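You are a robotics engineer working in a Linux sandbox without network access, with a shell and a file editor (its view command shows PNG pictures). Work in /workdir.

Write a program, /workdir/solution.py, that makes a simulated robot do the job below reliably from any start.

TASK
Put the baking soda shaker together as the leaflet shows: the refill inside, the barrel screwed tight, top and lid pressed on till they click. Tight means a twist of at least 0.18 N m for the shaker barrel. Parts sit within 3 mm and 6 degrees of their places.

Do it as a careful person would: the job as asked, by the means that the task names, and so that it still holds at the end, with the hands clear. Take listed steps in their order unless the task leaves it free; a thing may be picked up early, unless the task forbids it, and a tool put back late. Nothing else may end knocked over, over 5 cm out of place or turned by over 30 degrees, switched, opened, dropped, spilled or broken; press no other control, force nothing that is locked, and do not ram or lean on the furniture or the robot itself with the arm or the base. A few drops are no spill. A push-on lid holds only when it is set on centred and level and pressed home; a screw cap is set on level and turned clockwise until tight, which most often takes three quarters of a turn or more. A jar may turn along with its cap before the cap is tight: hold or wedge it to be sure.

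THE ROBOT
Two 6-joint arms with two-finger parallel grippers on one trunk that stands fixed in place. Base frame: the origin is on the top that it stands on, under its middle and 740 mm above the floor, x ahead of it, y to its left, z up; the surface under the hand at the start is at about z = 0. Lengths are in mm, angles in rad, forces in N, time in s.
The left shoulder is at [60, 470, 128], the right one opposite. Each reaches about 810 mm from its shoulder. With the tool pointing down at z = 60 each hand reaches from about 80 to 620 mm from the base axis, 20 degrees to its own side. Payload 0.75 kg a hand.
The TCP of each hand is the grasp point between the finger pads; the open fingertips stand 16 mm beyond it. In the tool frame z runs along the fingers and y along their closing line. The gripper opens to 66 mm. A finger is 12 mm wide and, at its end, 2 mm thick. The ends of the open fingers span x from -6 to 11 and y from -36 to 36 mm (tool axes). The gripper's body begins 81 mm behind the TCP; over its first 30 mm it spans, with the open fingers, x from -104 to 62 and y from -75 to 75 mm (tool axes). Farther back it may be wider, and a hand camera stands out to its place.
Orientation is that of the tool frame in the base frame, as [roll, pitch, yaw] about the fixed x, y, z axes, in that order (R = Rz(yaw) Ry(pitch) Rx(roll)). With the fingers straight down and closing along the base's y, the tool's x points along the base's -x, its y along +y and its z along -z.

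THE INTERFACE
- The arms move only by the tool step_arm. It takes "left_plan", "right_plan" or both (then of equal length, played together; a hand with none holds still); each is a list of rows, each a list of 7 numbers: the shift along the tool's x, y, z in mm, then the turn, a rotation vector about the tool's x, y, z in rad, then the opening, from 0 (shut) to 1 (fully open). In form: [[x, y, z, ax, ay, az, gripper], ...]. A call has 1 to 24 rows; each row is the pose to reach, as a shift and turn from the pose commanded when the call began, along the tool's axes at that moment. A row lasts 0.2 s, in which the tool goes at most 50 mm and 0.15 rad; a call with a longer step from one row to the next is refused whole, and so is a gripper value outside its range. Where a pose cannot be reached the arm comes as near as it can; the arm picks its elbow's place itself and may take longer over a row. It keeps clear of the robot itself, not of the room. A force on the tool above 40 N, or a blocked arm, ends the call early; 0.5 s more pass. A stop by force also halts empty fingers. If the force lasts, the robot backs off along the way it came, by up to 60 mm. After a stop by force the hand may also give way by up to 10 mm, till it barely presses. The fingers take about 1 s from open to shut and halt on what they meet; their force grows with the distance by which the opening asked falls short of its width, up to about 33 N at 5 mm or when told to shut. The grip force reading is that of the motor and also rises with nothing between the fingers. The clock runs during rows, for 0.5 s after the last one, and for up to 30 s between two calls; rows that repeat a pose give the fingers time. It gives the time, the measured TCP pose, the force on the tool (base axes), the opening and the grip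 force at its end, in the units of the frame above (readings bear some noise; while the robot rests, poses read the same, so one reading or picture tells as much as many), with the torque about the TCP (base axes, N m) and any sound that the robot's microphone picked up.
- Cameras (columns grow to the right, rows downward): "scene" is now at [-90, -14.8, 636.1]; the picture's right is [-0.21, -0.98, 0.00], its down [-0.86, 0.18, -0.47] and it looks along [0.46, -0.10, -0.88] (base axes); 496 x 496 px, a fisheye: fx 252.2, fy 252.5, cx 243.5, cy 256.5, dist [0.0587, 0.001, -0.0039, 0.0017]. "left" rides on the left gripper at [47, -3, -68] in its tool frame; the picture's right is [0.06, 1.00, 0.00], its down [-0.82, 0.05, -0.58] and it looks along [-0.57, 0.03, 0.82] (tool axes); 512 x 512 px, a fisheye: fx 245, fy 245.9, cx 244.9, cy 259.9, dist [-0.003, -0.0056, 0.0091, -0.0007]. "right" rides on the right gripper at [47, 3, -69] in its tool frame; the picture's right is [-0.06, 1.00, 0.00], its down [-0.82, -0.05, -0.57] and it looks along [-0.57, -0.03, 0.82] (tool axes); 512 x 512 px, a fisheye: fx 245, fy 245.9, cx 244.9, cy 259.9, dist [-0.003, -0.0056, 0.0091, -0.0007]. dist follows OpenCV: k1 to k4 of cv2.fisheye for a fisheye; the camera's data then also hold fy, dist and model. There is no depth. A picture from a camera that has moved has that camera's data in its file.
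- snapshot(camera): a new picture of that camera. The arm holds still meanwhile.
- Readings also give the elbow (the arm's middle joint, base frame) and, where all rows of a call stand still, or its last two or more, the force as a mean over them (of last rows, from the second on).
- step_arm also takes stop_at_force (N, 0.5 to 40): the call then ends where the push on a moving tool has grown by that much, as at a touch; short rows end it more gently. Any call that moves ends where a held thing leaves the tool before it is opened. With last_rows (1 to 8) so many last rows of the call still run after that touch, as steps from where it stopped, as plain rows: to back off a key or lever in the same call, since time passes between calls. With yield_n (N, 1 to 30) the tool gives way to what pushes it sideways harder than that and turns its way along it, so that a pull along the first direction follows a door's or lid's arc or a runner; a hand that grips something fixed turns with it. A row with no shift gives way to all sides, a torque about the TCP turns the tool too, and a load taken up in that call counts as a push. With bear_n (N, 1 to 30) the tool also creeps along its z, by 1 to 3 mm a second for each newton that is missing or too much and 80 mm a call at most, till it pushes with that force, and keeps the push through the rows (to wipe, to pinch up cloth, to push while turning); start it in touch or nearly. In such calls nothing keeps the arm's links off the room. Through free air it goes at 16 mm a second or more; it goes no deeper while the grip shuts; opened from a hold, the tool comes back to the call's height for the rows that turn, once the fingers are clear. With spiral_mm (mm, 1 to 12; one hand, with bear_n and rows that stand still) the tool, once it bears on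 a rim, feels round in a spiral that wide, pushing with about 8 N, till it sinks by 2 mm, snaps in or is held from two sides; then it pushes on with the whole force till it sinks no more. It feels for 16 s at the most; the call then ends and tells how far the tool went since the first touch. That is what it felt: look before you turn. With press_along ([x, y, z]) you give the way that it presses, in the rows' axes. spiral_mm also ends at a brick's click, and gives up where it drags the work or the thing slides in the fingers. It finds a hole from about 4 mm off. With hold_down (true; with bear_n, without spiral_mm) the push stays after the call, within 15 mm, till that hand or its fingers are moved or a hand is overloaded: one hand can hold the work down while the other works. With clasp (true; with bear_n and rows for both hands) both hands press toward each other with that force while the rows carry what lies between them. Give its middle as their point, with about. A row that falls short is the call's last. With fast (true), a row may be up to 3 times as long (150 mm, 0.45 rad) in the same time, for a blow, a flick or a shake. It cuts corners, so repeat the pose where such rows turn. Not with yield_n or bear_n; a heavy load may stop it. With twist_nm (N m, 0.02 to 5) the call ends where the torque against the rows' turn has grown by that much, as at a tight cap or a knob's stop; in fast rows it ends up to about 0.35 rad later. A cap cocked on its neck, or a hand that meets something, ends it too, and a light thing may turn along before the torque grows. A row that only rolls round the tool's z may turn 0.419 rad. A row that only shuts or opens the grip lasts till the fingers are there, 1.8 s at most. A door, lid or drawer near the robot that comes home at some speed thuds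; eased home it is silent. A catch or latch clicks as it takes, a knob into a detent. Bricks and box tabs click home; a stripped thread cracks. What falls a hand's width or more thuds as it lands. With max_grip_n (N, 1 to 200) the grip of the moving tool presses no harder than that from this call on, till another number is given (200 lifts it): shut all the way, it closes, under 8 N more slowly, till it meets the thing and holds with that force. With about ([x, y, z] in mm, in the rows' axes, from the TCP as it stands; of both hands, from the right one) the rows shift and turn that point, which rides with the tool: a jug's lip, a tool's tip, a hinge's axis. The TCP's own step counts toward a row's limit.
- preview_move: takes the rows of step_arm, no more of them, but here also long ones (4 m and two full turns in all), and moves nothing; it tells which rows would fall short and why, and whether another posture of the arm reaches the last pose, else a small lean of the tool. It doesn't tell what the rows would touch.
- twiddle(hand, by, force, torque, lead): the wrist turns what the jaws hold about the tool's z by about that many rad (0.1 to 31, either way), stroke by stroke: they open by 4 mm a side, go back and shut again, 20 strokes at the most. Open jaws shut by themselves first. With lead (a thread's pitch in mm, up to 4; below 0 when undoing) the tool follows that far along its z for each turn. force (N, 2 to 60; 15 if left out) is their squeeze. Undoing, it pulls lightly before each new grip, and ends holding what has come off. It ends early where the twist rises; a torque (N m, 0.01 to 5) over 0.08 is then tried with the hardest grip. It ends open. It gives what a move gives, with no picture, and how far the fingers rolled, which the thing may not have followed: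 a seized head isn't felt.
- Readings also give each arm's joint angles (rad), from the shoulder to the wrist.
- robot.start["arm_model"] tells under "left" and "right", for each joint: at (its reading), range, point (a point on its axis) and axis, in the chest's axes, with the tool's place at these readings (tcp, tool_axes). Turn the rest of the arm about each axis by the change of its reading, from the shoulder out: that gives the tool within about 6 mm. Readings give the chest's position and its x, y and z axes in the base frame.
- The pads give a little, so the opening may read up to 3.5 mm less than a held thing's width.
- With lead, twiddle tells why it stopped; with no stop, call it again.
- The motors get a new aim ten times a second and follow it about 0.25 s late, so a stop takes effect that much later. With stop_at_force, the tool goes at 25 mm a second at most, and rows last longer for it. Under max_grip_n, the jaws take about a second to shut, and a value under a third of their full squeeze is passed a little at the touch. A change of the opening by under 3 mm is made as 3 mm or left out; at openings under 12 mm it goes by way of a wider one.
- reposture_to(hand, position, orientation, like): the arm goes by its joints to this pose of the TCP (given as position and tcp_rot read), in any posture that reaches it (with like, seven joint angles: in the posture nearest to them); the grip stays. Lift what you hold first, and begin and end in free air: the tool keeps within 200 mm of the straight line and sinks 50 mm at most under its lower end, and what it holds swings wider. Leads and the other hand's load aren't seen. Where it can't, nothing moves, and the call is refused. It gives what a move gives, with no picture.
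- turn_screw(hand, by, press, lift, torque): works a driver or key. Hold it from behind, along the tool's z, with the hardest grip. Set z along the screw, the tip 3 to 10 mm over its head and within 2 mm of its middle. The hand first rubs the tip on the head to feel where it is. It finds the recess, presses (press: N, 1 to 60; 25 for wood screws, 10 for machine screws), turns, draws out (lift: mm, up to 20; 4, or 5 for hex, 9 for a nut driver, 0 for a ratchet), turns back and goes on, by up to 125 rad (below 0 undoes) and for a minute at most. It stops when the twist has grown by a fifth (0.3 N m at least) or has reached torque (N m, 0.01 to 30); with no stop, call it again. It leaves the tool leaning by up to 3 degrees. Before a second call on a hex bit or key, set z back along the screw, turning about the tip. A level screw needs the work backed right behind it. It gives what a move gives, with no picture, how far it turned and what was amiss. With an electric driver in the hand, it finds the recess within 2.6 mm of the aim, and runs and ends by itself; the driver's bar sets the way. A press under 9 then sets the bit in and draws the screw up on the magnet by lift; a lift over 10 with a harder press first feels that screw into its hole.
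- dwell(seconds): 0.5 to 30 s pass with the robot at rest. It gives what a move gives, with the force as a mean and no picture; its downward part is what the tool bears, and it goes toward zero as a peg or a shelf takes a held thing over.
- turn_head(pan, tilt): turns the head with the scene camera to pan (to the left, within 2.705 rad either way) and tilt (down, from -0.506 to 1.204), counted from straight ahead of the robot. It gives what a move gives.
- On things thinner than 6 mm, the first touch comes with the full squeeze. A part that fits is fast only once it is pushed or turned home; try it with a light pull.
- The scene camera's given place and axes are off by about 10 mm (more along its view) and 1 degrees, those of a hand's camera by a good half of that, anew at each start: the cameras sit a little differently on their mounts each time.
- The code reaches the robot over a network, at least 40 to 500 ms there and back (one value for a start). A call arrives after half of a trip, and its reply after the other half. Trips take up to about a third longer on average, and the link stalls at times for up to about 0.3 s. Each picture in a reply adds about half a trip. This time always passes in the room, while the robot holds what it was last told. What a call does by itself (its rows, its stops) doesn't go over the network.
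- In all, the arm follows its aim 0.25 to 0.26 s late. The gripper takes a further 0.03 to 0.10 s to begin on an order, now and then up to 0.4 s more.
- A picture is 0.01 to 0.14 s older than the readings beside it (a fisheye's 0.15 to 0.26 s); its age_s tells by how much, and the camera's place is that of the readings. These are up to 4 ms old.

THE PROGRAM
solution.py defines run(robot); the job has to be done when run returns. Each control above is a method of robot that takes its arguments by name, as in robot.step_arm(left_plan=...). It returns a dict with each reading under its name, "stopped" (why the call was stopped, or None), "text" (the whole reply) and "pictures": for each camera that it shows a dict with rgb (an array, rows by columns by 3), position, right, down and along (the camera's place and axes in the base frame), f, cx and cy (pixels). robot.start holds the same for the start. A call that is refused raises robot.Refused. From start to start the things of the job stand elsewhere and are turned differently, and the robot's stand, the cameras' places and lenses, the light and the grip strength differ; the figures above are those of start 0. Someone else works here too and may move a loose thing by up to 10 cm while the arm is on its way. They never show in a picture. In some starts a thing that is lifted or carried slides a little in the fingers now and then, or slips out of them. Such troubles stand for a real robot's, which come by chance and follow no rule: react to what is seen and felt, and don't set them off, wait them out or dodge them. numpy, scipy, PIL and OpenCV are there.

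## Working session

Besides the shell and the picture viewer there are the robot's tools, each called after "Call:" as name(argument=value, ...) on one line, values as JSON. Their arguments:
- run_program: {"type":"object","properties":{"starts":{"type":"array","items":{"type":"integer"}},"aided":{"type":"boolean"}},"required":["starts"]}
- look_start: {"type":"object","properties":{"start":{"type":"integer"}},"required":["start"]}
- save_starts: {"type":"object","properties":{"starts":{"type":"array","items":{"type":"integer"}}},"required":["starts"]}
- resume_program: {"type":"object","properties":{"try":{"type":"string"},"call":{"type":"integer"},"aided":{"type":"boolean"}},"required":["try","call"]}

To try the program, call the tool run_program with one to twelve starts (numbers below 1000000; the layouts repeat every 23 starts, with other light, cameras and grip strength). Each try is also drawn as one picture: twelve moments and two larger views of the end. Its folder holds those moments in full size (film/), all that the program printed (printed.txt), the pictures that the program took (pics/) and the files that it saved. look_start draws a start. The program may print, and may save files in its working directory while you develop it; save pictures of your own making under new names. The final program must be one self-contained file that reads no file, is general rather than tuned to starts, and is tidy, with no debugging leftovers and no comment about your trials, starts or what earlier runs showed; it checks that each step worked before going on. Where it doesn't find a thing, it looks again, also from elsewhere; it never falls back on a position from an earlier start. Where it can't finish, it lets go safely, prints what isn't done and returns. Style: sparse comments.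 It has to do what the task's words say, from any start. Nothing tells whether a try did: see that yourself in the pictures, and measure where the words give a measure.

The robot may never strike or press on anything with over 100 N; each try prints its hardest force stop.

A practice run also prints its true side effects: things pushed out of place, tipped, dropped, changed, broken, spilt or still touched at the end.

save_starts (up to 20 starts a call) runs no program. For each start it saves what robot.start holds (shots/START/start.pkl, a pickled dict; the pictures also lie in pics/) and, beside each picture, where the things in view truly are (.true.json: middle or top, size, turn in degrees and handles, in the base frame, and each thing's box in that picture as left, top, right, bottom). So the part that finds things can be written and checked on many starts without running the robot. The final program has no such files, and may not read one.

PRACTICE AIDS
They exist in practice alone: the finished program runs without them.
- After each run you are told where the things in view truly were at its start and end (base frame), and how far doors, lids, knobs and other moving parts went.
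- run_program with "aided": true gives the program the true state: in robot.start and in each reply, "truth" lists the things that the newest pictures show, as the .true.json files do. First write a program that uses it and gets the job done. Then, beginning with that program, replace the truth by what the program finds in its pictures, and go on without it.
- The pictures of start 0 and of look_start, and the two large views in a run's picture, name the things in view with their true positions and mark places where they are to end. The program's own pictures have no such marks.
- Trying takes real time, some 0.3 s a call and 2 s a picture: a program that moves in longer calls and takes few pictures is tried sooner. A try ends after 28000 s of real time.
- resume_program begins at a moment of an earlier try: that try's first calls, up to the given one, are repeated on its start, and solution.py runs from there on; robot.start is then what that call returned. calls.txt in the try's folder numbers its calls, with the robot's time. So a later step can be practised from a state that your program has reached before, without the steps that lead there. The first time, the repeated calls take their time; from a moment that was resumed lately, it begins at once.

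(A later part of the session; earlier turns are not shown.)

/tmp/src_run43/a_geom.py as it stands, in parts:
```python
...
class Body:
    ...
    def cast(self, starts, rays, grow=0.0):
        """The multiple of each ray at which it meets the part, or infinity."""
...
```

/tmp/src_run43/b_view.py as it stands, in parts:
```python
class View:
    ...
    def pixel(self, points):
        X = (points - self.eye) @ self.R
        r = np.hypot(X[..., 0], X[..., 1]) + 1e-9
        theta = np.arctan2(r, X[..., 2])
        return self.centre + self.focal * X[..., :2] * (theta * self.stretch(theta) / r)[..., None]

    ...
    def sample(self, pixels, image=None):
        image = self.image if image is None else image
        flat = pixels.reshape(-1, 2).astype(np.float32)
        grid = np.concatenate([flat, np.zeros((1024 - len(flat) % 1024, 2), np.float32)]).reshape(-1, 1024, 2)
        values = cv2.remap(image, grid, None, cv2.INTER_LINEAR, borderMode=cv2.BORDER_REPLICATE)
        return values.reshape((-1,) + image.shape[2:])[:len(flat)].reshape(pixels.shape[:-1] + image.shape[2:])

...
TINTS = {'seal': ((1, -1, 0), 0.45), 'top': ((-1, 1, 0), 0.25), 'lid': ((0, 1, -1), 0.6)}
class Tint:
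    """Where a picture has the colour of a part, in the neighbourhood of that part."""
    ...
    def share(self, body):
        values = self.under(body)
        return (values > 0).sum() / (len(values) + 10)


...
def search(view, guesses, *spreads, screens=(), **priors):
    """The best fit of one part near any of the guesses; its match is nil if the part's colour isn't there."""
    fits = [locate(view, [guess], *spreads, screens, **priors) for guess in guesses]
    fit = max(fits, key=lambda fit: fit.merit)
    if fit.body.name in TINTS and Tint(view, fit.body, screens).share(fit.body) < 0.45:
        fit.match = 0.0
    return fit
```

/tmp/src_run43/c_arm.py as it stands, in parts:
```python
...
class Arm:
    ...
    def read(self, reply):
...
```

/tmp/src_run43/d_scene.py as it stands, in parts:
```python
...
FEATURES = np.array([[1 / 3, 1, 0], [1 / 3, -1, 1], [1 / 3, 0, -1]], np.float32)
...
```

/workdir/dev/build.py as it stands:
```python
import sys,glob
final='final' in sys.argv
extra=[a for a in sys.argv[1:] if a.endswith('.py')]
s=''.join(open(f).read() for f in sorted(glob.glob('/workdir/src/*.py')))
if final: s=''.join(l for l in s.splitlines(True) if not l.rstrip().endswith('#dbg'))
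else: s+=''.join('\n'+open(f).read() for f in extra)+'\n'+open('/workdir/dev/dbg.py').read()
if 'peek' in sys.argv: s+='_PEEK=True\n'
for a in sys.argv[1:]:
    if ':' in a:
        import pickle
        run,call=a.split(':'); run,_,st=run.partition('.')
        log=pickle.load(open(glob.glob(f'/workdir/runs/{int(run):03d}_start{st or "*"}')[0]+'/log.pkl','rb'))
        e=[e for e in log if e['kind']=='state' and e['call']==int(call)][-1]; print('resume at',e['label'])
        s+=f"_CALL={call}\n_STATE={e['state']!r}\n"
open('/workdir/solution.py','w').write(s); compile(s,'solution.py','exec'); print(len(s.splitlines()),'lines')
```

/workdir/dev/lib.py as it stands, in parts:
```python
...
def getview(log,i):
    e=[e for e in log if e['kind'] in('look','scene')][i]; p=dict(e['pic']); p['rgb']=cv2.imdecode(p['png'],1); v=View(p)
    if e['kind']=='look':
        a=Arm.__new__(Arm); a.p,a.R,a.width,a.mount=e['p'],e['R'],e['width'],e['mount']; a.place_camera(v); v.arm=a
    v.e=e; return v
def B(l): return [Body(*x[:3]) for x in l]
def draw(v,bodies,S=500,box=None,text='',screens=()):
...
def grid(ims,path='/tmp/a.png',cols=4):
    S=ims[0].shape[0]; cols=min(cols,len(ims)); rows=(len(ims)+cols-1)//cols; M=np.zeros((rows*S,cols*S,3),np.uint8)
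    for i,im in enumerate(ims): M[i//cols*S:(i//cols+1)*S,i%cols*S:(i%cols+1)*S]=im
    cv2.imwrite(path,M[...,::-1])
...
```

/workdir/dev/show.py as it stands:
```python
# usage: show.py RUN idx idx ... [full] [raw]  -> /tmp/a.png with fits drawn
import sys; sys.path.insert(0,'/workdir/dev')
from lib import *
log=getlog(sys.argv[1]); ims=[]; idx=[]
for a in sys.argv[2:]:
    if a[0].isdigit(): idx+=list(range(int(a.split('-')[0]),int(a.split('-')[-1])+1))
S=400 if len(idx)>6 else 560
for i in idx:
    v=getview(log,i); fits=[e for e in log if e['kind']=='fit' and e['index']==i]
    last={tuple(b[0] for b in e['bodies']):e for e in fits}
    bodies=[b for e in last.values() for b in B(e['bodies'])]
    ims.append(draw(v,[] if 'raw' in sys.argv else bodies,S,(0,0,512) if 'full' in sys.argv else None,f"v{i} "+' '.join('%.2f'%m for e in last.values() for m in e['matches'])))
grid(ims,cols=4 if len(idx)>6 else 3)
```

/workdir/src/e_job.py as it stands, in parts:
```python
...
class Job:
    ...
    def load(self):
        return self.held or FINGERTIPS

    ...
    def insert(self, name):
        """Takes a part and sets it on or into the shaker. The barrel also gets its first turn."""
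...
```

```bash
cd /workdir; for d in runs/038_* runs/039_*; do a=$(grep "  screw" $d/say.txt | tail -1 | sed 's/.*screw \([-0-9.]*\).*T \[.*, \([-0-9.]*\)\].*T(.* y\([-0-9]*\)) T(.* y\([-0-9]*\))/q \1 Tz \2 barrel \3 cup \4/'); b=$(grep "INSPECT barrel" $d/say.txt | sed 's/.*level \([0-9.]*\).*T(.* y\([-0-9]*\))/level \1 cup \2/'); echo "$d $a -> $b  stop $(grep -c 'torque grew' $d/say.txt)"; done
```

```text
runs/038_start47 q -0.33 Tz -0.04 barrel -137 cup 30 -> level 48.2 cup 31  stop 1
runs/038_start51 q -0.59 Tz -0.07 barrel 43 cup -173 -> level 48.09 cup -173  stop 1
runs/038_start58 q -0.23 Tz -0.05 barrel -129 cup 155 -> level 47.88 cup 155  stop 1
runs/038_start61 q -0.15 Tz -0.14 barrel -84 cup -30 -> level 48.13 cup -29  stop 1
runs/038_start63 q -0.36 Tz -0.06 barrel -53 cup 156 -> level 47.97 cup 156  stop 1
runs/038_start66 q 2.81 Tz -0.03 barrel 129 cup -148 -> level 48.16 cup -148
level 48.12 cup -148  stop 1
runs/038_start67 q -0.89 Tz 0.4 barrel 26 cup -111 -> level 47.83 cup -112  stop 0
runs/038_start68 q -0.1 Tz 0.01 barrel 116 cup -104 -> level 47.82 cup -104  stop 1
runs/039_start69 q -0.38 Tz -0.1 barrel -20 cup 16 -> level 48.08 cup 17  stop 1
runs/039_start71 q -0.21 Tz -0.03 barrel 77 cup -142 -> level 48.23 cup -142  stop 1
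runs/039_start72 q -0.1 Tz -0.04 barrel 42 cup 49 -> level 48.16 cup 50  stop 1
runs/039_start73 q -0.2 Tz -0.07 barrel -113 cup 90 -> level 48.12 cup 91  stop 1
runs/039_start75 q -0.91 Tz 0.41 barrel -36 cup -13 -> level 47.78 cup -13  stop 0
runs/039_start77 q -0.11 Tz -0.01 barrel 31 cup 88 -> level 48.01 cup 88  stop 1
runs/039_start79 q 0.13 Tz -0.04 barrel -21 cup -52 -> level 48.25 cup -52  stop 1
runs/039_start80 q -2.1 Tz -0.21 barrel 176 cup -122 -> level 48.09 cup -121  stop 1
runs/039_start82 q -0.04 Tz -0.05 barrel 13 cup 102 -> level 48.15 cup 102  stop 1
runs/039_start83  ->   stop 0
runs/039_start85 q -0.09 Tz -0.04 barrel -18 cup 170 -> level 48.18 cup 170  stop 1
runs/039_start87 q 0.0 Tz -0.03 barrel -55 cup 54 -> level 48.1 cup 54  stop 1
```

```bash
cd /workdir; for d in runs/038_* runs/039_*; do echo "$d $(grep "  screw" $d/say.txt | tail -4 | sed 's/.*screw \([-0-9.]*\).*T \[.*, \([-0-9.]*\)\].*T(.* y\([-0-9]*\)) T(.* y\([-0-9]*\))/[q \1 T \2 b \3 c \4]/' | tr '\n' ' ')"; done
```

```text
runs/038_start47 [q -2.66 T 0.05 b 44 c 52] [q 1.55 T 0.05 b -29 c 51] [q 0.3 T 0.09 b -101 c 51] [q -0.33 T -0.04 b -137 c 30] 
runs/038_start51 [q -2.74 T 0.05 b -124 c -126] [q 1.54 T 0.06 b 164 c -127] [q 0.31 T 0.17 b 93 c -127] [q -0.59 T -0.07 b 43 c -173] 
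runs/038_start58 [q -2.68 T 0.05 b 45 c 167] [q 1.55 T 0.04 b -27 c 167] [q 0.3 T 0.03 b -99 c 167] [q -0.23 T -0.05 b -129 c 155] 
runs/038_start61 [q -2.75 T 0.07 b 86 c -6] [q 1.55 T 0.08 b 14 c -6] [q 0.31 T 0.16 b -57 c -6] [q -0.15 T -0.14 b -84 c -30] 
runs/038_start63 [q -2.79 T 0.03 b 106 c 164] [q 1.55 T 0.05 b 52 c 166] [q 0.29 T -0.02 b -19 c 165] [q -0.36 T -0.06 b -53 c 156] 
runs/038_start66 [q -0.93 T 0.32 b -130 c -47] [q -2.17 T 0.3 b 161 c -116] [q -2.71 T 0.19 b 129 c -148] [q 2.81 T -0.03 b 129 c -148] 
runs/038_start67 [q -2.75 T 0.09 b -120 c -43] [q 1.55 T 0.03 b 167 c -43] [q 0.33 T 0.28 b 96 c -44] [q -0.89 T 0.4 b 26 c -111] 
runs/038_start68 [q -2.77 T 0.06 b -78 c -94] [q 1.55 T 0.07 b -150 c -94] [q 0.3 T 0.03 b 138 c -94] [q -0.1 T 0.01 b 116 c -104] 
runs/039_start69 [q -2.72 T 0.06 b 134 c 21] [q 1.56 T 0.07 b 86 c 22] [q 0.31 T 0.09 b 15 c 22] [q -0.38 T -0.1 b -20 c 16] 
runs/039_start71 [q -2.66 T 0.0 b -113 c -135] [q 1.55 T 0.04 b 175 c -135] [q 0.29 T 0.06 b 103 c -135] [q -0.21 T -0.03 b 77 c -142] 
runs/039_start72 [q -2.74 T 0.07 b -154 c 61] [q 1.55 T 0.05 b 135 c 61] [q 0.3 T 0.03 b 63 c 61] [q -0.1 T -0.04 b 42 c 49] 
runs/039_start73 [q -2.67 T 0.05 b 58 c 92] [q 1.54 T 0.06 b -14 c 92] [q 0.28 T 0.03 b -86 c 92] [q -0.2 T -0.07 b -113 c 90] 
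runs/039_start75 [q -2.72 T 0.05 b 173 c 51] [q 1.55 T 0.1 b 101 c 50] [q 0.31 T 0.25 b 30 c 50] [q -0.91 T 0.41 b -36 c -13] 
runs/039_start77 [q -2.75 T 0.02 b -165 c 104] [q 1.53 T 0.05 b 124 c 104] [q 0.28 T 0.06 b 53 c 104] [q -0.11 T -0.01 b 31 c 88] 
runs/039_start79 [q -2.76 T 0.07 b 131 c -43] [q 1.54 T 0.08 b 58 c -43] [q 0.29 T 0.13 b -13 c -48] [q 0.13 T -0.04 b -21 c -52] 
runs/039_start80 [q 0.97 T 0.07 b -42 c -119] [q 2.22 T 0.01 b -114 c -119] [q 2.77 T 0.03 b -145 c -119] [q -2.1 T -0.21 b 176 c -122] 
runs/039_start82 [q -2.67 T 0.03 b 176 c 103] [q 1.55 T 0.06 b 104 c 103] [q 0.3 T 0.06 b 32 c 103] [q -0.04 T -0.05 b 13 c 102] 
runs/039_start83 
runs/039_start85 [q -2.66 T 0.05 b 147 c 171] [q 1.55 T 0.05 b 75 c 171] [q 0.29 T 0.08 b 3 c 171] [q -0.09 T -0.04 b -18 c 170] 
runs/039_start87 [q -2.77 T 0.07 b 100 c 55] [q 1.54 T 0.04 b 28 c 55] [q 0.29 T 0.08 b -43 c 55] [q 0.0 T -0.03 b -55 c 54] 
```

```bash
cd /workdir; python3 - <<'E'
import sys; sys.path.insert(0,'/workdir/dev')
from lib import *
import os,re
for d in sorted(glob.glob('/workdir/runs/03[6-9]_*')+glob.glob('/workdir/runs/043_*')):
    lines=open(d+'/say.txt').read().split('\n')
    for i,l in enumerate(lines):
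        if 'Dropped' in l:
            call=int(l[1:].split()[0]); log=pickle.load(open(d+'/log.pkl','rb'))
            cs=[e for e in log if e['kind']=='call' and e['call']<=call and 'left_position' in e['reply']]
            side='left' if 'left_plan' in cs[-1]['args'] else 'right'
            g=[x for x in lines[:i] if 'gripped' in x][-1]; name=g.split('gripped')[1].split()[0]
            nxt=[x for x in lines[i:] if 'survey' in x or 'INSPECT' in x][:1]
            m=re.search(name+r'\[[^\]]*\]t\d+ (T\([^)]*\))?',nxt[0]) if nxt else None
            print(os.path.basename(d),l[:75],'|',g[:36],'| from',cs[-2]['reply'][side+'_position'],'to',cs[-1]['reply'][side+'_position'],'|',m and m.group(0))
E
```

```text
039_start72 [122 186s v39] FAILED seal Dropped('the seal is no longer in the fingers') | [120 184s v38] gripped seal 49.0 0.0 | from [291.9, 153.4, 33.8] to [292.2, 152.8, 65.4] | seal[294. 155.  13.]t0 T(290,154,13 t0 y-13)
039_start79 [130 222s v38] FAILED seal Dropped('the seal is no longer in the fingers') | [128 221s v37] gripped seal 47.5 0.0 | from [314.1, 117.2, 30.3] to [315.8, 114.8, 61.5] | seal[311. 118.  13.]t0 T(311,119,13 t0 y-85)
039_start79 [167 276s v49] FAILED seal Dropped('the seal is no longer in the fingers') | [152 256s v43] gripped seal 45.9 0.1 | from [268.9, -6.9, 89.7] to [271.1, -6.2, 83.0] | None
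039_start83 [177 230s v53] FAILED seal Dropped('the seal is no longer in the fingers') | [171 221s v51] gripped seal 47.5 0.0 | from [258.2, 38.7, 148.3] to [258.7, 38.9, 131.5] | None
039_start85 [44 50s v10] FAILED cup Dropped('it slipped out of the fingers') | [43 47s v10] gripped cup 49.6 19.6 | from [218.4, -107.1, 70.0] to [219.0, -106.7, 101.3] | cup[ 219. -105.   38.]t0 T(219,-106,38 t0 y123)
039_start85 [322 428s v85] FAILED sieve Dropped('it slipped out of the fingers') | [321 425s v85] gripped sieve 51.8 10 | from [22.4, -146.9, 25.1] to [22.2, -145.4, 59.4] | sieve[  19. -142.    8.]t0 T(23,-145,8 t0 y169)
043_start92 [329 442s v85] FAILED sieve Dropped('it slipped out of the fingers') | [328 439s v85] gripped sieve 51.8 10 | from [313.7, 73.1, 32.6] to [315.2, 71.1, 68.0] | sieve[318.  80.  16.]t0 
043_start94 [116 156s v36] FAILED refill Dropped('it slipped out of the fingers') | [112 149s v35] gripped refill 41.9 8 | from [213.2, 313.2, 168.2] to [234.8, 179.3, 168.0] | refill[207. 162.  30.]t90 
```

```bash
cd /workdir; python3 dev/build.py final; awk '{ if (length($0)>120) a++; if (length($0)>130) b++; if (length($0)>140) c++ } END {print a,b,c}' solution.py; python3 -m pyflakes solution.py 2>&1 | head; grep -n "SAY\|TRACE\|CHECK\|PEEK\|TRUE\|REL(\|dbg\|truth\|open(" solution.py; awk 'length($0)>120 {print FILENAME":"FNR": "length($0)": "$0}' src/*.py | grep -v "#dbg" | cut -c1-200
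```

```text
1576 lines
41 23 4
python3.13: No module named pyflakes
src/a_geom.py:68: 132:                  ((29.9, 0, 0.7), (29.9, 4.6, 0.5), (29.3, 39.7, 1), (25.4, 39.9, 0.6), (25.3, 57.8, 0.6), (23.5, 57.8, 1.3)), 0.0),
src/a_geom.py:72: 147:                     ((29.6, 0, 0.8), (29.6, 12.7, 0.6), (26.5, 12.9, 0.7), (26.3, 58, 1), (23.3, 58, 1), (23.3, 12.7, 0.6), (26.4, 0, 0.8)), 48.0),
src/a_geom.py:74: 134:     'sieve': Shape(((0, 20.7, 0, 7.4), (0, 26.5, 7.4, 15)), ((20.7, 0, 0.4), (26.5, 7.4, 0.5), (26.5, 15, 1), (18.9, 15, 0.7)), 98.6),
src/a_geom.py:75: 135:     'top': Shape(((0, 29.7, 0, 22.3), (0, 20.8, 22.3, 31)), ((29.7, 0, 0.8), (29.7, 22.3, 1), (20.8, 31, 0.6), (21, 22.5, 0.4)), 93.8),
src/b_view.py:138: 131:     """Covariance of the bodies' poses: a shared shift (mm) and tilt (degrees) along R, and each one's own (side, height, tilt)."""
src/b_view.py:235: 129:         best = max([best] + [refine(view, bodies, expected, cov, screens, FINE) for bodies in starts], key=lambda fit: fit.merit)
src/c_arm.py:92: 134:         self.reading = np.array(reply[self.side + '_position']), Rotation.from_euler('xyz', reply[self.side + '_tcp_rot']).as_matrix()
src/c_arm.py:154: 123:         """Goes straight to a pose. The wrist stands in for turns of base and shoulder too small to beat their friction."""
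src/c_arm.py:236: 134:             polygon = np.vstack([far[::-1], tip[::-1], outer, outer[-1] + [wide, -15], [outer[-1, 0] + wide, 600], [far[-1, 0], 600]])
src/d_scene.py:8: 128: LOOKS = {'hollow': ((-1.6, 0.03, 0.0, 1.5), (0.5, 0.05, 0.06, 0.5)), 'cup': ((-0.38, 0.05, 0.06, 1.4), (0.25, 0.05, 0.08, 0.5)),
src/d_scene.py:9: 129:          'refill': ((0.17, 0.01, 0.03, 1.1), (0.2, 0.04, 0.04, 0.6)), 'seal': ((-0.52, 0.42, 0.2, 1.4), (0.16, 0.12, 0.06, 0.5)),
src/d_scene.py:10: 132:          'barrel': ((-0.02, 0.025, 0.02, 1.3), (0.2, 0.03, 0.04, 0.5)), 'band': ((-0.95, 0.05, 0.06, 1.5), (0.33, 0.05, 0.07, 0.5)),
src/d_scene.py:11: 133:          'sieve': ((-0.08, 0.025, 0.015, 1.4), (0.22, 0.03, 0.04, 0.5)), 'top': ((-0.55, -0.62, 0.07, 1.2), (0.18, 0.25, 0.06, 0.6)),
src/d_scene.py:13: 122: BARE = ((0.85, ((0, 0, 0, 0.25), (0.05, 0.015, 0.018, 0.3))), (0.15, ((-0.3, 0.01, 0.01, 0.4), (0.3, 0.025, 0.03, 0.35))),
src/d_scene.py:33: 130:     mask = cv2.morphologyEx((abs(warmth - wood) < (wood - table) / 2).astype(np.uint8), cv2.MORPH_OPEN, np.ones((9, 9), np.uint8))
src/d_scene.py:52: 121:         ground = view.eye + self.rays * ((BOARD_TOP / 2 - view.eye[2]) / np.minimum(self.rays[..., 2], -0.01))[..., None]
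src/d_scene.py:66: 124:         background = sum(share * density(bare, *look) for share, look in BARE) + 0.03 * np.max(list(likely.values()), 0) + 1
src/d_scene.py:67: 123:         self.odds = {name: free * np.float32(np.clip(np.log(value / background), -3, 3)) for name, value in likely.items()}
src/d_scene.py:87: 131:         wide, near = (cv2.dilate(np.uint8(covered), cv2.getStructuringElement(cv2.MORPH_ELLIPSE, (size, size))) for size in (9, 3))
src/d_scene.py:93: 125:                 hollow = norm(across(self.view.eye + rays * np.minimum(depth, 1e4)[..., None] - body.foot, body.axis)) < 23.6
src/d_scene.py:98: 144:                 total = total - cv2.matchTemplate(np.maximum(odds, 0), np.float32(wide - near), cv2.TM_CCORR) * 0.8 * mask.sum() / covered.sum()
src/d_scene.py:99: 138:         points, tangents, weights = (np.concatenate(column) for column in zip(*(visible_edges(self.view, b, bodies, 36) for b in bodies)))
src/d_scene.py:102: 124:         total = total / (3 * covered.sum()) + 15 * self.view.edge_sums(*self.view.normals(points, tangents), weights, reach)
src/d_scene.py:138: 135:                 score, area, bodies = max((self.fit(place, count, spot) for place in self.places(name, count)), key=lambda fit: fit[0])
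src/d_scene.py:140: 127:                 score -= 0.65 + 0.25 * sum(body.name == name and norm(body.middle - bodies[0].middle) < 20 for body in doubted)
src/e_job.py:67: 130:     ends = [refill.at(heights[:, None, None]) + arc for heights in (np.arange(4.0, 17), refill.shape.height - np.arange(4.0, 17))]
src/e_job.py:124: 139:             for stops in ([], [(middle + 90 * unit(middle * [1, 1, 0]), 0.5)], [(hub, 0.0), (hub, 1.0)]) if arm.allows(start, 0.0) else []:
src/e_job.py:143: 124:             rooms = np.array([min(self.room(*pose), (local @ pose[1][2]).min() + pose[0][2] - BOARD_TOP) for pose in poses])
src/e_job.py:231: 139:                 ways = [(-rot(-level * lean) @ body.axis, sign * level, abs(lean - 0.95)) for lean in (0.8, 0.95, 1.1) for sign in (1, -1)]
src/e_job.py:234: 141:                 turns = [(swing(UP, body.axis) @ downward(arm.bearing(body.foot) + roll) @ rot([0, lean, 0]), 2 * abs(roll) + 50 * abs(lean))
src/e_job.py:240: 137:                 cost += 12 * sum(side == arm.side and norm(p - p0) < 25 and norm(rotvec(R0.T @ R)) < 0.7 for side, p0, R0 in self.missed)
src/e_job.py:299: 134:         self.held = held.moved(-held.at(hold.height) * [0, 1, 0], swing(held.axis, unit(held.axis * [1, 0, 1])), held.at(hold.height))
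src/e_job.py:327: 122:         gaps = [norm((spots - other.middle)[:, :2]) for other in self.parts.values()] + [norm((spots - site)[:, :2]) - 40]
src/e_job.py:329: 131:         score = np.minimum(np.min(gaps, 0), 115) - 0.08 * norm(spots - self.carried.middle) - np.maximum(abs(reach - 360) - 110, 0)
src/e_job.py:385: 124:                 cost = 40 * sum(gap < 0 for gap in gaps) + 0.2 * reach - 0.3 * min([15] + [gap for gap in gaps if gap >= 0])
src/e_job.py:397: 139:         for roll, back, side, gap in ((-1.5, 15, 0, 35), (-1.5, 55, 0, 12), (0, 0, 0, 8), (0, 75, 0, 5), (0, 45, 40, 25), (0, 45, -40, 25),
src/e_job.py:451: 134:         """Brings the held part's foot, or the bare fingertips, to a level over the cup's foot, on the upright line through centre."""
src/e_job.py:495: 133:             if self.held.name == name and angle(self.held.axis, -UP) < 12 and (name != 'seal' or self.arm.width > PAST_REFILL + 1.3):
src/e_job.py:542: 122:         """Turns the barrel stroke by stroke, with the fingertips down on its collar, till the twist rises at its seat."""
src/e_job.py:665: 126:         """Gets the hand clear after a mishap. A part that was lost over the shaker counts as put on, till it is inspected."""
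src/e_job.py:724: 151:         for action in (lambda: self.back_off(error), lambda: self.held and self.put_down(self.free_spot(self.cup.foot if self.cup else 0)), self.park):
```

```bash
cd /workdir; cat > /tmp/t.py <<'E'
import sys; sys.path.insert(0,'/workdir/dev')
from lib import *
import os
for d in sorted(glob.glob('/workdir/runs/03[89]_*')+glob.glob('/workdir/runs/043_*')):
    log=pickle.load(open(d+'/log.pkl','rb')); out={}
    fits=[e for e in log if e['kind']=='fit' and len(e['bodies'])==1 and e['bodies'][0][0] in TINTS and e['matches'][0]>0.45]
    for name in TINTS:
        es=[e for e in fits if e['bodies'][0][0]==name]; r=[]
        for e in es[::3]+es[-1:]:
            v=getview(log,e['index']); b=B(e['bodies'])[0]; t=Tint(v,b,B(e['screens']))
            m=b.cast(t.eye,t.rays)<t.depths
            val=np.log(v.sample(v.pixel(t.eye+t.rays[m]))+8)@TINTS[name][0]
            r.append((t.share(b),np.median(val)))
        if r: r=np.array(r); out[name]=f'share>={r[:,0].min():.2f} med {r[:,1].min():.2f}..{r[:,1].max():.2f}'
    print(os.path.basename(d),out,flush=True)
E
OMP_NUM_THREADS=1 python3 /tmp/t.py; python3 dev/show.py 43.101 67 68 53 raw full
```

```text
038_start47 {'seal': 'share>=0.92 med 0.85..0.91', 'top': 'share>=0.90 med 0.69..0.79', 'lid': 'share>=0.94 med 1.12..1.44'}
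038_start51 {'seal': 'share>=0.92 med 0.87..0.91', 'top': 'share>=0.95 med 0.69..0.84', 'lid': 'share>=0.96 med 1.18..1.25'}
038_start58 {'seal': 'share>=0.90 med 0.83..0.90', 'top': 'share>=0.92 med 0.75..0.87', 'lid': 'share>=0.62 med 0.70..1.20'}
038_start61 {'seal': 'share>=0.89 med 0.83..0.86', 'top': 'share>=0.93 med 0.75..0.84', 'lid': 'share>=0.93 med 1.13..1.22'}
038_start63 {'seal': 'share>=0.92 med 0.83..0.88', 'top': 'share>=0.94 med 0.73..0.88', 'lid': 'share>=0.93 med 0.97..1.18'}
038_start66 {'seal': 'share>=0.86 med 0.79..0.86', 'top': 'share>=0.86 med 0.60..0.71', 'lid': 'share>=0.88 med 0.86..1.35'}
038_start67 {'seal': 'share>=0.91 med 0.90..0.98', 'top': 'share>=0.92 med 0.69..0.80', 'lid': 'share>=0.96 med 1.16..1.33'}
038_start68 {'seal': 'share>=0.88 med 0.84..0.89', 'top': 'share>=0.92 med 0.53..0.77', 'lid': 'share>=0.53 med 0.60..1.31'}
039_start69 {'seal': 'share>=0.75 med 0.82..0.89', 'top': 'share>=0.93 med 0.76..0.89', 'lid': 'share>=0.51 med 0.61..1.20'}
039_start71 {'seal': 'share>=0.89 med 0.81..0.86', 'top': 'share>=0.93 med 0.78..0.88', 'lid': 'share>=0.95 med 1.23..1.34'}
039_start72 {'seal': 'share>=0.89 med 0.86..0.91', 'top': 'share>=0.91 med 0.53..0.77', 'lid': 'share>=0.94 med 0.93..1.27'}
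039_start73 {'seal': 'share>=0.91 med 0.86..0.91', 'top': 'share>=0.89 med 0.71..0.79', 'lid': 'share>=0.95 med 1.24..1.38'}
039_start75 {'seal': 'share>=0.88 med 0.78..0.85', 'top': 'share>=0.92 med 0.66..0.85', 'lid': 'share>=0.94 med 1.12..1.21'}
039_start77 {'seal': 'share>=0.88 med 0.84..0.88', 'top': 'share>=0.92 med 0.75..0.82', 'lid': 'share>=0.77 med 0.89..1.17'}
039_start79 {'seal': 'share>=0.26 med 0.15..0.89', 'top': 'share>=0.93 med 0.72..0.84', 'lid': 'share>=0.95 med 1.10..1.25'}
039_start80 {'seal': 'share>=0.92 med 0.86..0.93', 'top': 'share>=0.93 med 0.59..0.80', 'lid': 'share>=0.94 med 1.19..1.34'}
039_start82 {'seal': 'share>=0.92 med 0.92..1.03', 'top': 'share>=0.91 med 0.68..0.83', 'lid': 'share>=0.95 med 1.17..1.31'}
039_start83 {'seal': 'share>=0.79 med 0.85..0.88'}
039_start85 {'seal': 'share>=0.90 med 0.85..0.88', 'top': 'share>=0.92 med 0.58..0.81', 'lid': 'share>=0.93 med 1.08..1.38'}
039_start87 {'seal': 'share>=0.91 med 0.88..0.93', 'top': 'share>=0.92 med 0.74..0.87', 'lid': 'share>=0.93 med 1.01..1.18'}
043_start100 {'seal': 'share>=0.86 med 0.80..0.85', 'top': 'share>=0.91 med 0.69..0.84', 'lid': 'share>=0.81 med 0.70..1.06'}
043_start101 {'seal': 'share>=0.69 med 0.54..0.58', 'top': 'share>=0.90 med 0.59..0.79', 'lid': 'share>=0.92 med 0.85..1.21'}
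043_start102 {'seal': 'share>=0.87 med 0.80..0.86', 'top': 'share>=0.94 med 0.71..0.86', 'lid': 'share>=0.95 med 1.07..1.18'}
043_start103 {'seal': 'share>=0.89 med 0.85..0.89', 'top': 'share>=0.94 med 0.79..0.90', 'lid': 'share>=0.93 med 1.19..1.23'}
043_start92 {'seal': 'share>=0.87 med 0.80..0.86', 'top': 'share>=0.92 med 0.73..0.87', 'lid': 'share>=0.13 med 0.40..1.17'}
043_start93 {'seal': 'share>=0.90 med 0.85..0.89', 'top': 'share>=0.91 med 0.71..0.83', 'lid': 'share>=0.96 med 1.17..1.33'}
043_start94 {'seal': 'share>=0.89 med 0.83..0.88', 'top': 'share>=0.94 med 0.75..0.89', 'lid': 'share>=0.95 med 1.00..1.18'}
043_start95 {'seal': 'share>=0.87 med 0.80..0.88', 'top': 'share>=0.93 med 0.77..0.88', 'lid': 'share>=0.96 med 1.24..1.34'}
043_start96 {'seal': 'share>=0.84 med 0.78..0.88', 'top': 'share>=0.91 med 0.52..0.83', 'lid': 'share>=0.93 med 1.11..1.24'}
043_start97 {'seal': 'share>=0.88 med 0.86..0.90', 'top': 'share>=0.93 med 0.67..0.86', 'lid': 'share>=0.93 med 1.16..1.26'}
043_start98 {'seal': 'share>=0.91 med 0.88..0.93', 'top': 'share>=0.92 med 0.78..0.90', 'lid': 'share>=0.95 med 1.19..1.29'}
043_start99 {'seal': 'share>=0.86 med 0.81..0.87', 'top': 'share>=0.91 med 0.74..0.85', 'lid': 'share>=0.94 med 1.21..1.26'}
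```

View /tmp/a.png

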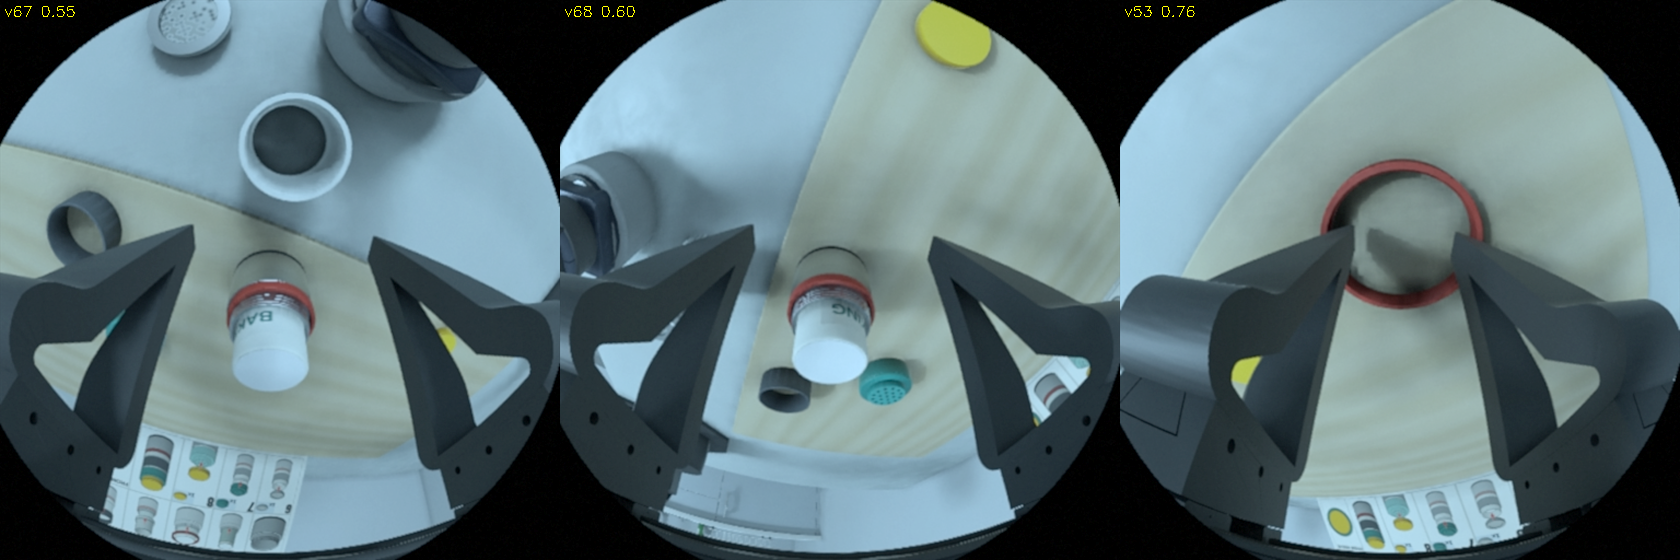

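```bash
cd /workdir; cat > /tmp/t.py <<'E'
import sys; sys.path.insert(0,'/workdir/dev')
from lib import *
import os
np.set_printoptions(precision=2)
ims=[]; rows=[]
for d in sorted(glob.glob('/workdir/runs/03[89]_*')+glob.glob('/workdir/runs/043_*')):
    log=pickle.load(open(d+'/log.pkl','rb')); out={}
    fits=[e for e in log if e['kind']=='fit' and len(e['bodies'])==1 and e['bodies'][0][0] in TINTS and e['matches'][0]>0.45]
    for e in fits:
        name=e['bodies'][0][0]
        v=getview(log,e['index']); b=B(e['bodies'])[0]; t=Tint(v,b,B(e['screens']))
        dd=b.cast(t.eye,t.rays); m=dd<t.depths
        L=np.log(v.sample(v.pixel(t.eye+t.rays))+8)
        hand=np.log(np.median(v.image[(cv2.erode(v.fingers[0],np.ones((15,15),np.uint8))>0)&(v.blind==0)],0))
        hand2=np.log(v.image[(cv2.erode(v.fingers[0],np.ones((15,15),np.uint8))>0)&(v.blind==0)].mean(0))
        rows.append(dict(run=os.path.basename(d),i=e['index'],side=v.e['side'],name=name,match=e['matches'][0],share=t.share(b),inside=L[m].astype(np.float32),outside=L[~np.isfinite(b.cast(t.eye,t.rays,1.5))].astype(np.float32),hand=hand,hand2=hand2))
        if name=='lid' and t.share(b)<0.7: ims.append(draw(v,[b],400,(0,0,512),f'{os.path.basename(d)} v{e["index"]} m{e["matches"][0]:.2f} s{t.share(b):.2f}'))
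pickle.dump(rows,open('/tmp/tints.pkl','wb'))
grid(ims[:12])
import itertools
for (run,side),g in itertools.groupby(sorted(rows,key=lambda r:(r['run'],r['side'])),key=lambda r:(r['run'],r['side'])):
    g=list(g); H=np.array([r['hand2'] for r in g])@FEATURES
    print(run,side,'hand',H.mean(0),H.std(0),*[f"{n} {np.median([np.median(r['inside']@TINTS[n][0]) for r in g if r['name']==n]):.2f} bg90 {np.median([np.percentile(r['outside']@TINTS[n][0],90) for r in g if r['name']==n]):.2f}" for n in TINTS if any(r['name']==n for r in g)])
E
OMP_NUM_THREADS=1 python3 /tmp/t.py
```

```text
038_start47 left hand [3.9  0.08 0.12] [0.07 0.01 0.02] seal 0.89 bg90 0.15 lid 1.23 bg90 0.16
038_start47 right hand [3.94 0.06 0.09] [0.09 0.01 0.01] top 0.72 bg90 -0.04 lid 1.34 bg90 0.08
038_start51 left hand [3.75 0.07 0.11] [0.04 0.01 0.01] seal 0.89 bg90 0.13
038_start51 right hand [3.8  0.   0.04] [0.11 0.01 0.02] top 0.74 bg90 0.03 lid 1.21 bg90 0.20
038_start58 left hand [3.63 0.04 0.08] [0.1  0.   0.01] seal 0.90 bg90 0.13
038_start58 right hand [ 3.56 -0.02  0.03] [0.06 0.02 0.02] top 0.83 bg90 -0.01 lid 0.94 bg90 0.17
038_start61 left hand [3.92 0.02 0.03] [0.07 0.01 0.01] seal 0.85 bg90 0.09
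038_start61 right hand [4.17 0.02 0.01] [0.06 0.01 0.01] top 0.81 bg90 0.01 lid 1.21 bg90 0.16
038_start63 left hand [3.87 0.03 0.04] [0.09 0.   0.01] seal 0.87 bg90 0.09
038_start63 right hand [4.16 0.   0.  ] [0.05 0.01 0.01] top 0.85 bg90 0.03 lid 1.10 bg90 0.16
038_start66 left hand [ 3.75 -0.01  0.08] [0.06 0.01 0.02] seal 0.84 bg90 0.07 lid 1.10 bg90 0.21
038_start66 right hand [3.72 0.18 0.14] [0.05 0.01 0.01] top 0.68 bg90 -0.21
038_start67 left hand [3.67 0.14 0.1 ] [0.12 0.   0.01] seal 0.94 bg90 0.19
038_start67 right hand [3.96 0.09 0.09] [0.06 0.02 0.03] top 0.77 bg90 -0.03 lid 1.30 bg90 0.22
038_start68 left hand [3.81 0.04 0.05] [0.06 0.01 0.02] seal 0.86 bg90 0.10 lid 1.06 bg90 0.19
038_start68 right hand [3.83 0.01 0.01] [0.05 0.01 0.01] top 0.74 bg90 0.02
039_start69 left hand [ 3.79  0.01 -0.03] [0.06 0.   0.  ] seal 0.89 bg90 0.10
039_start69 right hand [ 3.67  0.02 -0.01] [0.08 0.01 0.02] top 0.85 bg90 -0.04 lid 1.06 bg90 0.14
039_start71 left hand [ 3.75 -0.03  0.02] [0.07 0.   0.  ] seal 0.85 bg90 0.06
039_start71 right hand [3.78 0.02 0.06] [0.05 0.03 0.03] top 0.86 bg90 0.03 lid 1.30 bg90 0.20
039_start72 left hand [3.84 0.08 0.12] [0.13 0.02 0.03] seal 0.87 bg90 0.15
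039_start72 right hand [3.84 0.05 0.07] [0.06 0.02 0.03] top 0.74 bg90 -0.03 lid 1.24 bg90 0.21
039_start73 left hand [3.8  0.06 0.06] [0.05 0.   0.  ] seal 0.91 bg90 0.13
039_start73 right hand [3.82 0.08 0.09] [0.05 0.02 0.04] top 0.74 bg90 -0.04 lid 1.30 bg90 0.22
039_start75 left hand [ 3.67 -0.04 -0.01] [0.05 0.   0.  ] seal 0.83 bg90 0.05
039_start75 right hand [ 3.71 -0.    0.02] [0.05 0.01 0.02] top 0.77 bg90 -0.04 lid 1.20 bg90 0.16
039_start77 left hand [3.77 0.01 0.01] [0.05 0.   0.01] seal 0.87 bg90 0.09
039_start77 right hand [ 3.84  0.03 -0.02] [0.06 0.01 0.01] top 0.80 bg90 -0.08 lid 0.98 bg90 0.14
039_start79 left hand [3.74 0.04 0.05] [0.08 0.01 0.02] seal 0.88 bg90 0.12
039_start79 right hand [3.81 0.03 0.03] [0.06 0.02 0.02] top 0.80 bg90 0.00 lid 1.16 bg90 0.19
039_start80 left hand [3.87 0.05 0.05] [0.09 0.02 0.02] seal 0.90 bg90 0.13
039_start80 right hand [3.82 0.04 0.05] [0.07 0.02 0.02] top 0.76 bg90 -0.05 lid 1.23 bg90 0.19
039_start82 left hand [3.86 0.19 0.17] [0.08 0.01 0.01] seal 0.99 bg90 0.22
039_start82 right hand [3.94 0.03 0.09] [0.07 0.02 0.04] top 0.76 bg90 -0.06 lid 1.25 bg90 0.22
039_start83 left hand [3.82 0.04 0.03] [0.04 0.   0.01] seal 0.87 bg90 0.11
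039_start85 left hand [3.83 0.05 0.08] [0.06 0.01 0.02] seal 0.88 bg90 0.12 lid 1.11 bg90 0.21
039_start85 right hand [3.77 0.02 0.07] [0.03 0.01 0.03] top 0.75 bg90 -0.06
039_start87 left hand [3.7  0.08 0.08] [0.06 0.01 0.02] seal 0.91 bg90 0.13
039_start87 right hand [3.72 0.01 0.02] [0.05 0.01 0.01] top 0.83 bg90 0.03 lid 1.16 bg90 0.08
043_start100 left hand [ 3.93 -0.02  0.  ] [0.06 0.01 0.01] seal 0.84 bg90 0.07
043_start100 right hand [3.94 0.04 0.03] [0.04 0.01 0.01] top 0.71 bg90 -0.09 lid 0.87 bg90 0.17
043_start101 left hand [ 3.95 -0.32 -0.1 ] [0.05 0.01 0.01] seal 0.56 bg90 -0.18 lid 1.00 bg90 0.06
043_start101 right hand [3.95 0.07 0.11] [0.07 0.02 0.03] top 0.72 bg90 -0.08
043_start102 left hand [3.9  0.01 0.02] [0.11 0.01 0.02] seal 0.85 bg90 0.08
043_start102 right hand [ 3.78 -0.01  0.01] [0.06 0.03 0.02] top 0.76 bg90 0.04 lid 1.17 bg90 0.16
043_start103 left hand [3.73 0.01 0.02] [0.11 0.02 0.02] seal 0.88 bg90 0.09
043_start103 right hand [3.75 0.01 0.02] [0.07 0.02 0.02] top 0.88 bg90 0.02 lid 1.20 bg90 0.16
043_start92 left hand [ 3.76 -0.03 -0.03] [0.05 0.   0.01] seal 0.85 bg90 0.07
043_start92 right hand [3.73 0.02 0.01] [0.07 0.01 0.01] top 0.77 bg90 -0.04 lid 1.00 bg90 0.16
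043_start93 left hand [3.71 0.04 0.05] [0.08 0.02 0.02] seal 0.89 bg90 0.11 lid 1.27 bg90 0.19
043_start93 right hand [3.87 0.04 0.07] [0.06 0.01 0.  ] top 0.74 bg90 -0.01
043_start94 left hand [ 3.64  0.01 -0.04] [0.09 0.   0.  ] seal 0.87 bg90 0.09
043_start94 right hand [3.92 0.01 0.02] [0.09 0.03 0.04] top 0.82 bg90 0.03 lid 1.14 bg90 0.15
043_start95 left hand [3.85 0.02 0.04] [0.09 0.02 0.02] seal 0.87 bg90 0.10
043_start95 right hand [3.72 0.02 0.05] [0.06 0.04 0.05] top 0.86 bg90 0.01 lid 1.29 bg90 0.19
043_start96 left hand [3.94 0.04 0.03] [0.06 0.   0.01] seal 0.84 bg90 0.11
043_start96 right hand [3.95 0.   0.01] [0.06 0.02 0.03] top 0.77 bg90 -0.03 lid 1.17 bg90 0.13
043_start97 left hand [3.79 0.08 0.04] [0.05 0.01 0.02] seal 0.88 bg90 0.13
043_start97 right hand [3.57 0.01 0.02] [0.05 0.02 0.01] top 0.74 bg90 0.03 lid 1.22 bg90 0.17
043_start98 left hand [3.67 0.07 0.08] [0.08 0.   0.  ] seal 0.91 bg90 0.13
043_start98 right hand [3.78 0.01 0.05] [0.05 0.01 0.01] top 0.85 bg90 -0.01 lid 1.25 bg90 0.20
043_start99 left hand [ 3.96 -0.    0.06] [0.05 0.   0.  ] seal 0.85 bg90 0.08
043_start99 right hand [3.91 0.03 0.06] [0.08 0.01 0.02] top 0.81 bg90 -0.05 lid 1.25 bg90 0.20
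```

View /tmp/a.png

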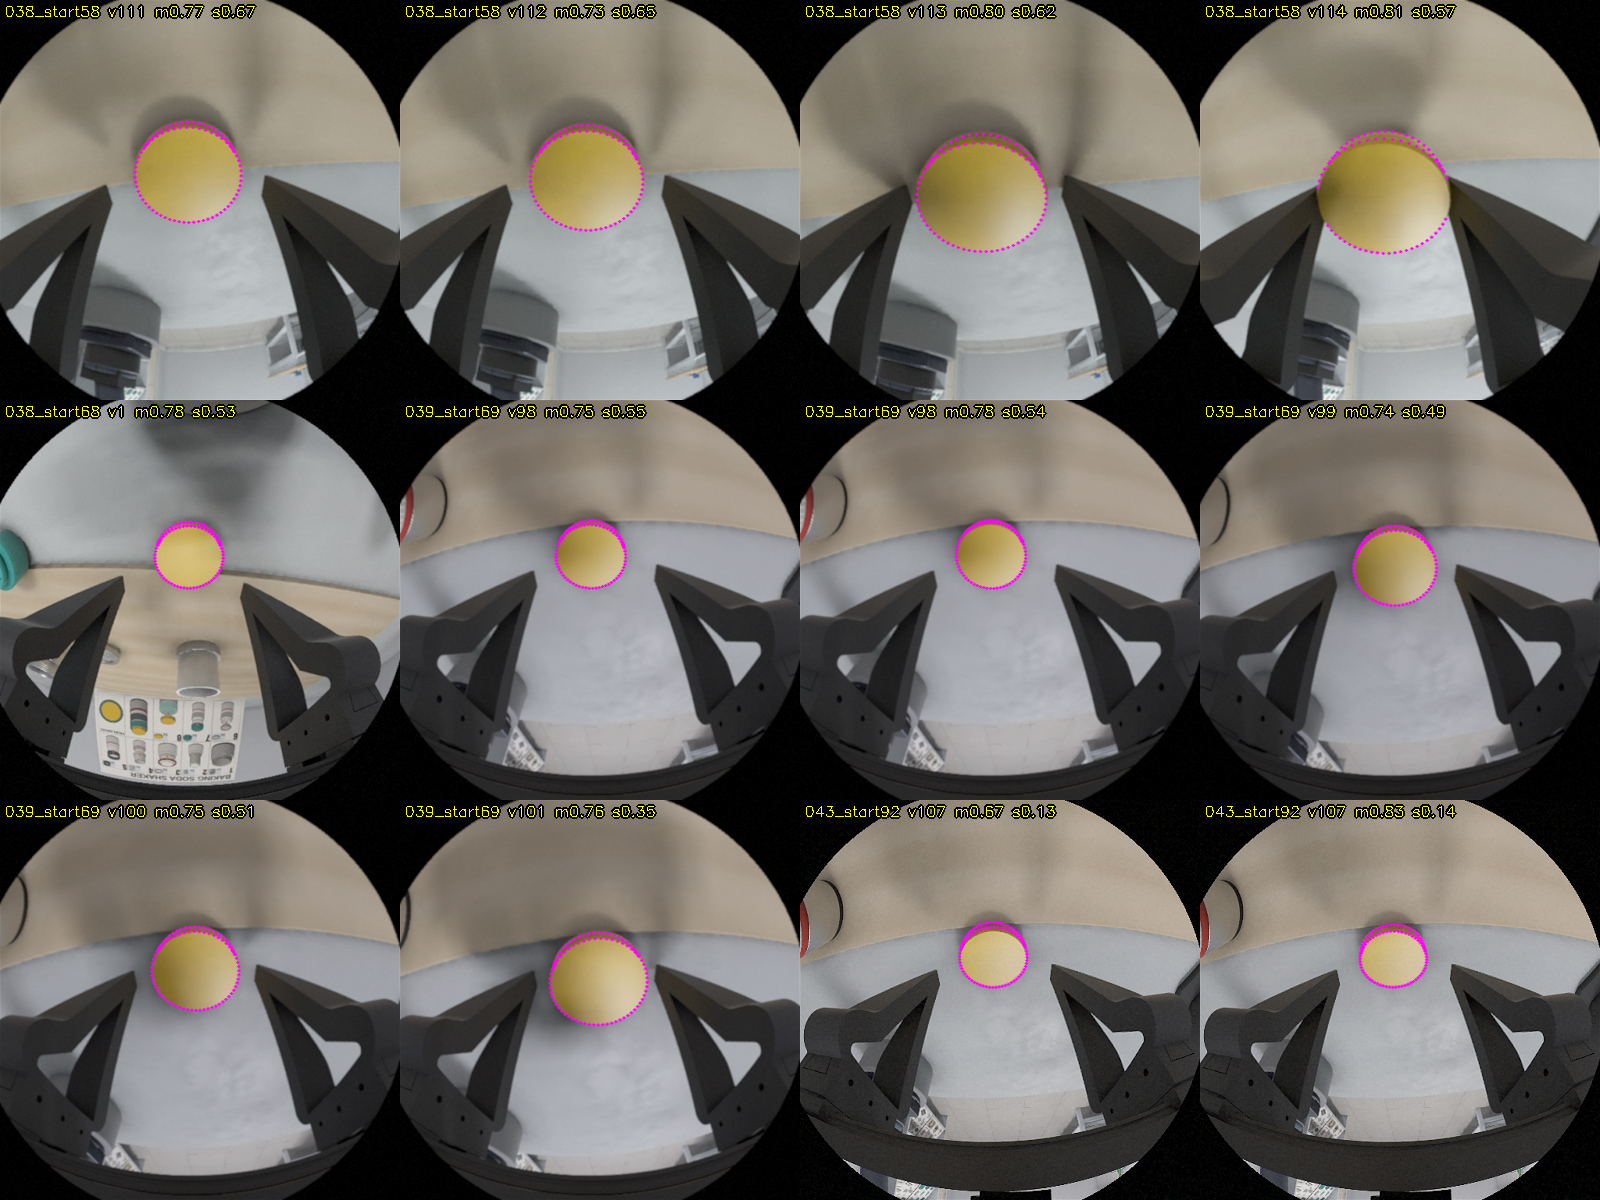

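```bash
cd /workdir; cat > /tmp/t2.py <<'E'
import sys; sys.path.insert(0,'/workdir/dev')
from lib import *
np.set_printoptions(precision=2)
rows=pickle.load(open('/tmp/tints.pkl','rb'))
for name,levels in (('seal',(0.3,0.35,0.4,0.45)),('top',(0.15,0.2,0.25,0.3)),('lid',(0.2,0.25,0.3,0.35,0.4))):
    R=[r for r in rows if r['name']==name]; mix=TINTS[name][0]
    print(name,len(R),'median in',np.percentile([np.median((r['inside']-r['hand2'])@mix) for r in R],[0,1,5,50,100]),'bg median',np.percentile([np.median((r['outside']-r['hand2'])@mix) for r in R],[0,50,95,100]),'bg90',np.percentile([np.percentile((r['outside']-r['hand2'])@mix,90) for r in R],[0,50,95,100]))
    for l in levels:
        a=np.array([np.mean((r['inside']-r['hand2'])@mix>l) for r in R]); b=np.array([np.mean((r['outside']-r['hand2'])@mix>l) for r in R])
        print('  level',l,'inside lowest',np.sort(a)[:6],'outside highest',np.sort(b)[-6:])
E
python3 /tmp/t2.py
```

```text
seal 365 median in [0.11 0.75 0.79 0.84 0.92] bg median [-0.07  0.06  0.09  0.14] bg90 [-0.06  0.08  0.11  0.15]
  level 0.3 inside lowest [0.32 0.84 0.84 0.86 0.87 0.88] outside highest [0.   0.   0.   0.   0.02 0.04]
  level 0.35 inside lowest [0.3  0.81 0.81 0.84 0.85 0.86] outside highest [0.   0.   0.   0.   0.02 0.04]
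  level 0.4 inside lowest [0.27 0.78 0.78 0.81 0.83 0.83] outside highest [0.   0.   0.   0.   0.02 0.03]
  level 0.45 inside lowest [0.25 0.75 0.76 0.78 0.79 0.8 ] outside highest [0.   0.   0.   0.   0.01 0.03]
top 327 median in [0.55 0.6  0.69 0.8  0.93] bg median [-0.14 -0.08  0.02  0.05] bg90 [-0.13  0.    0.05  0.06]
  level 0.15 inside lowest [0.94 0.95 0.95 0.95 0.95 0.95] outside highest [0.01 0.01 0.01 0.02 0.02 0.03]
  level 0.2 inside lowest [0.92 0.92 0.93 0.93 0.93 0.93] outside highest [0.01 0.01 0.01 0.01 0.01 0.02]
  level 0.25 inside lowest [0.9  0.9  0.9  0.91 0.91 0.91] outside highest [0.   0.   0.   0.   0.   0.01]
  level 0.3 inside lowest [0.88 0.88 0.89 0.89 0.89 0.89] outside highest [0. 0. 0. 0. 0. 0.]
lid 390 median in [0.39 0.58 0.72 1.15 1.32] bg median [-0.07  0.11  0.14  0.15] bg90 [-0.06  0.14  0.17  0.18]
  level 0.2 inside lowest [0.86 0.9  0.96 0.98 0.98 0.98] outside highest [0.   0.   0.   0.   0.   0.01]
  level 0.25 inside lowest [0.82 0.86 0.9  0.9  0.92 0.94] outside highest [0. 0. 0. 0. 0. 0.]
  level 0.3 inside lowest [0.73 0.74 0.78 0.82 0.85 0.88] outside highest [0. 0. 0. 0. 0. 0.]
  level 0.35 inside lowest [0.6  0.61 0.74 0.77 0.79 0.84] outside highest [0. 0. 0. 0. 0. 0.]
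  level 0.4 inside lowest [0.49 0.5  0.69 0.7  0.75 0.79] outside highest [0. 0. 0. 0. 0. 0.]
```

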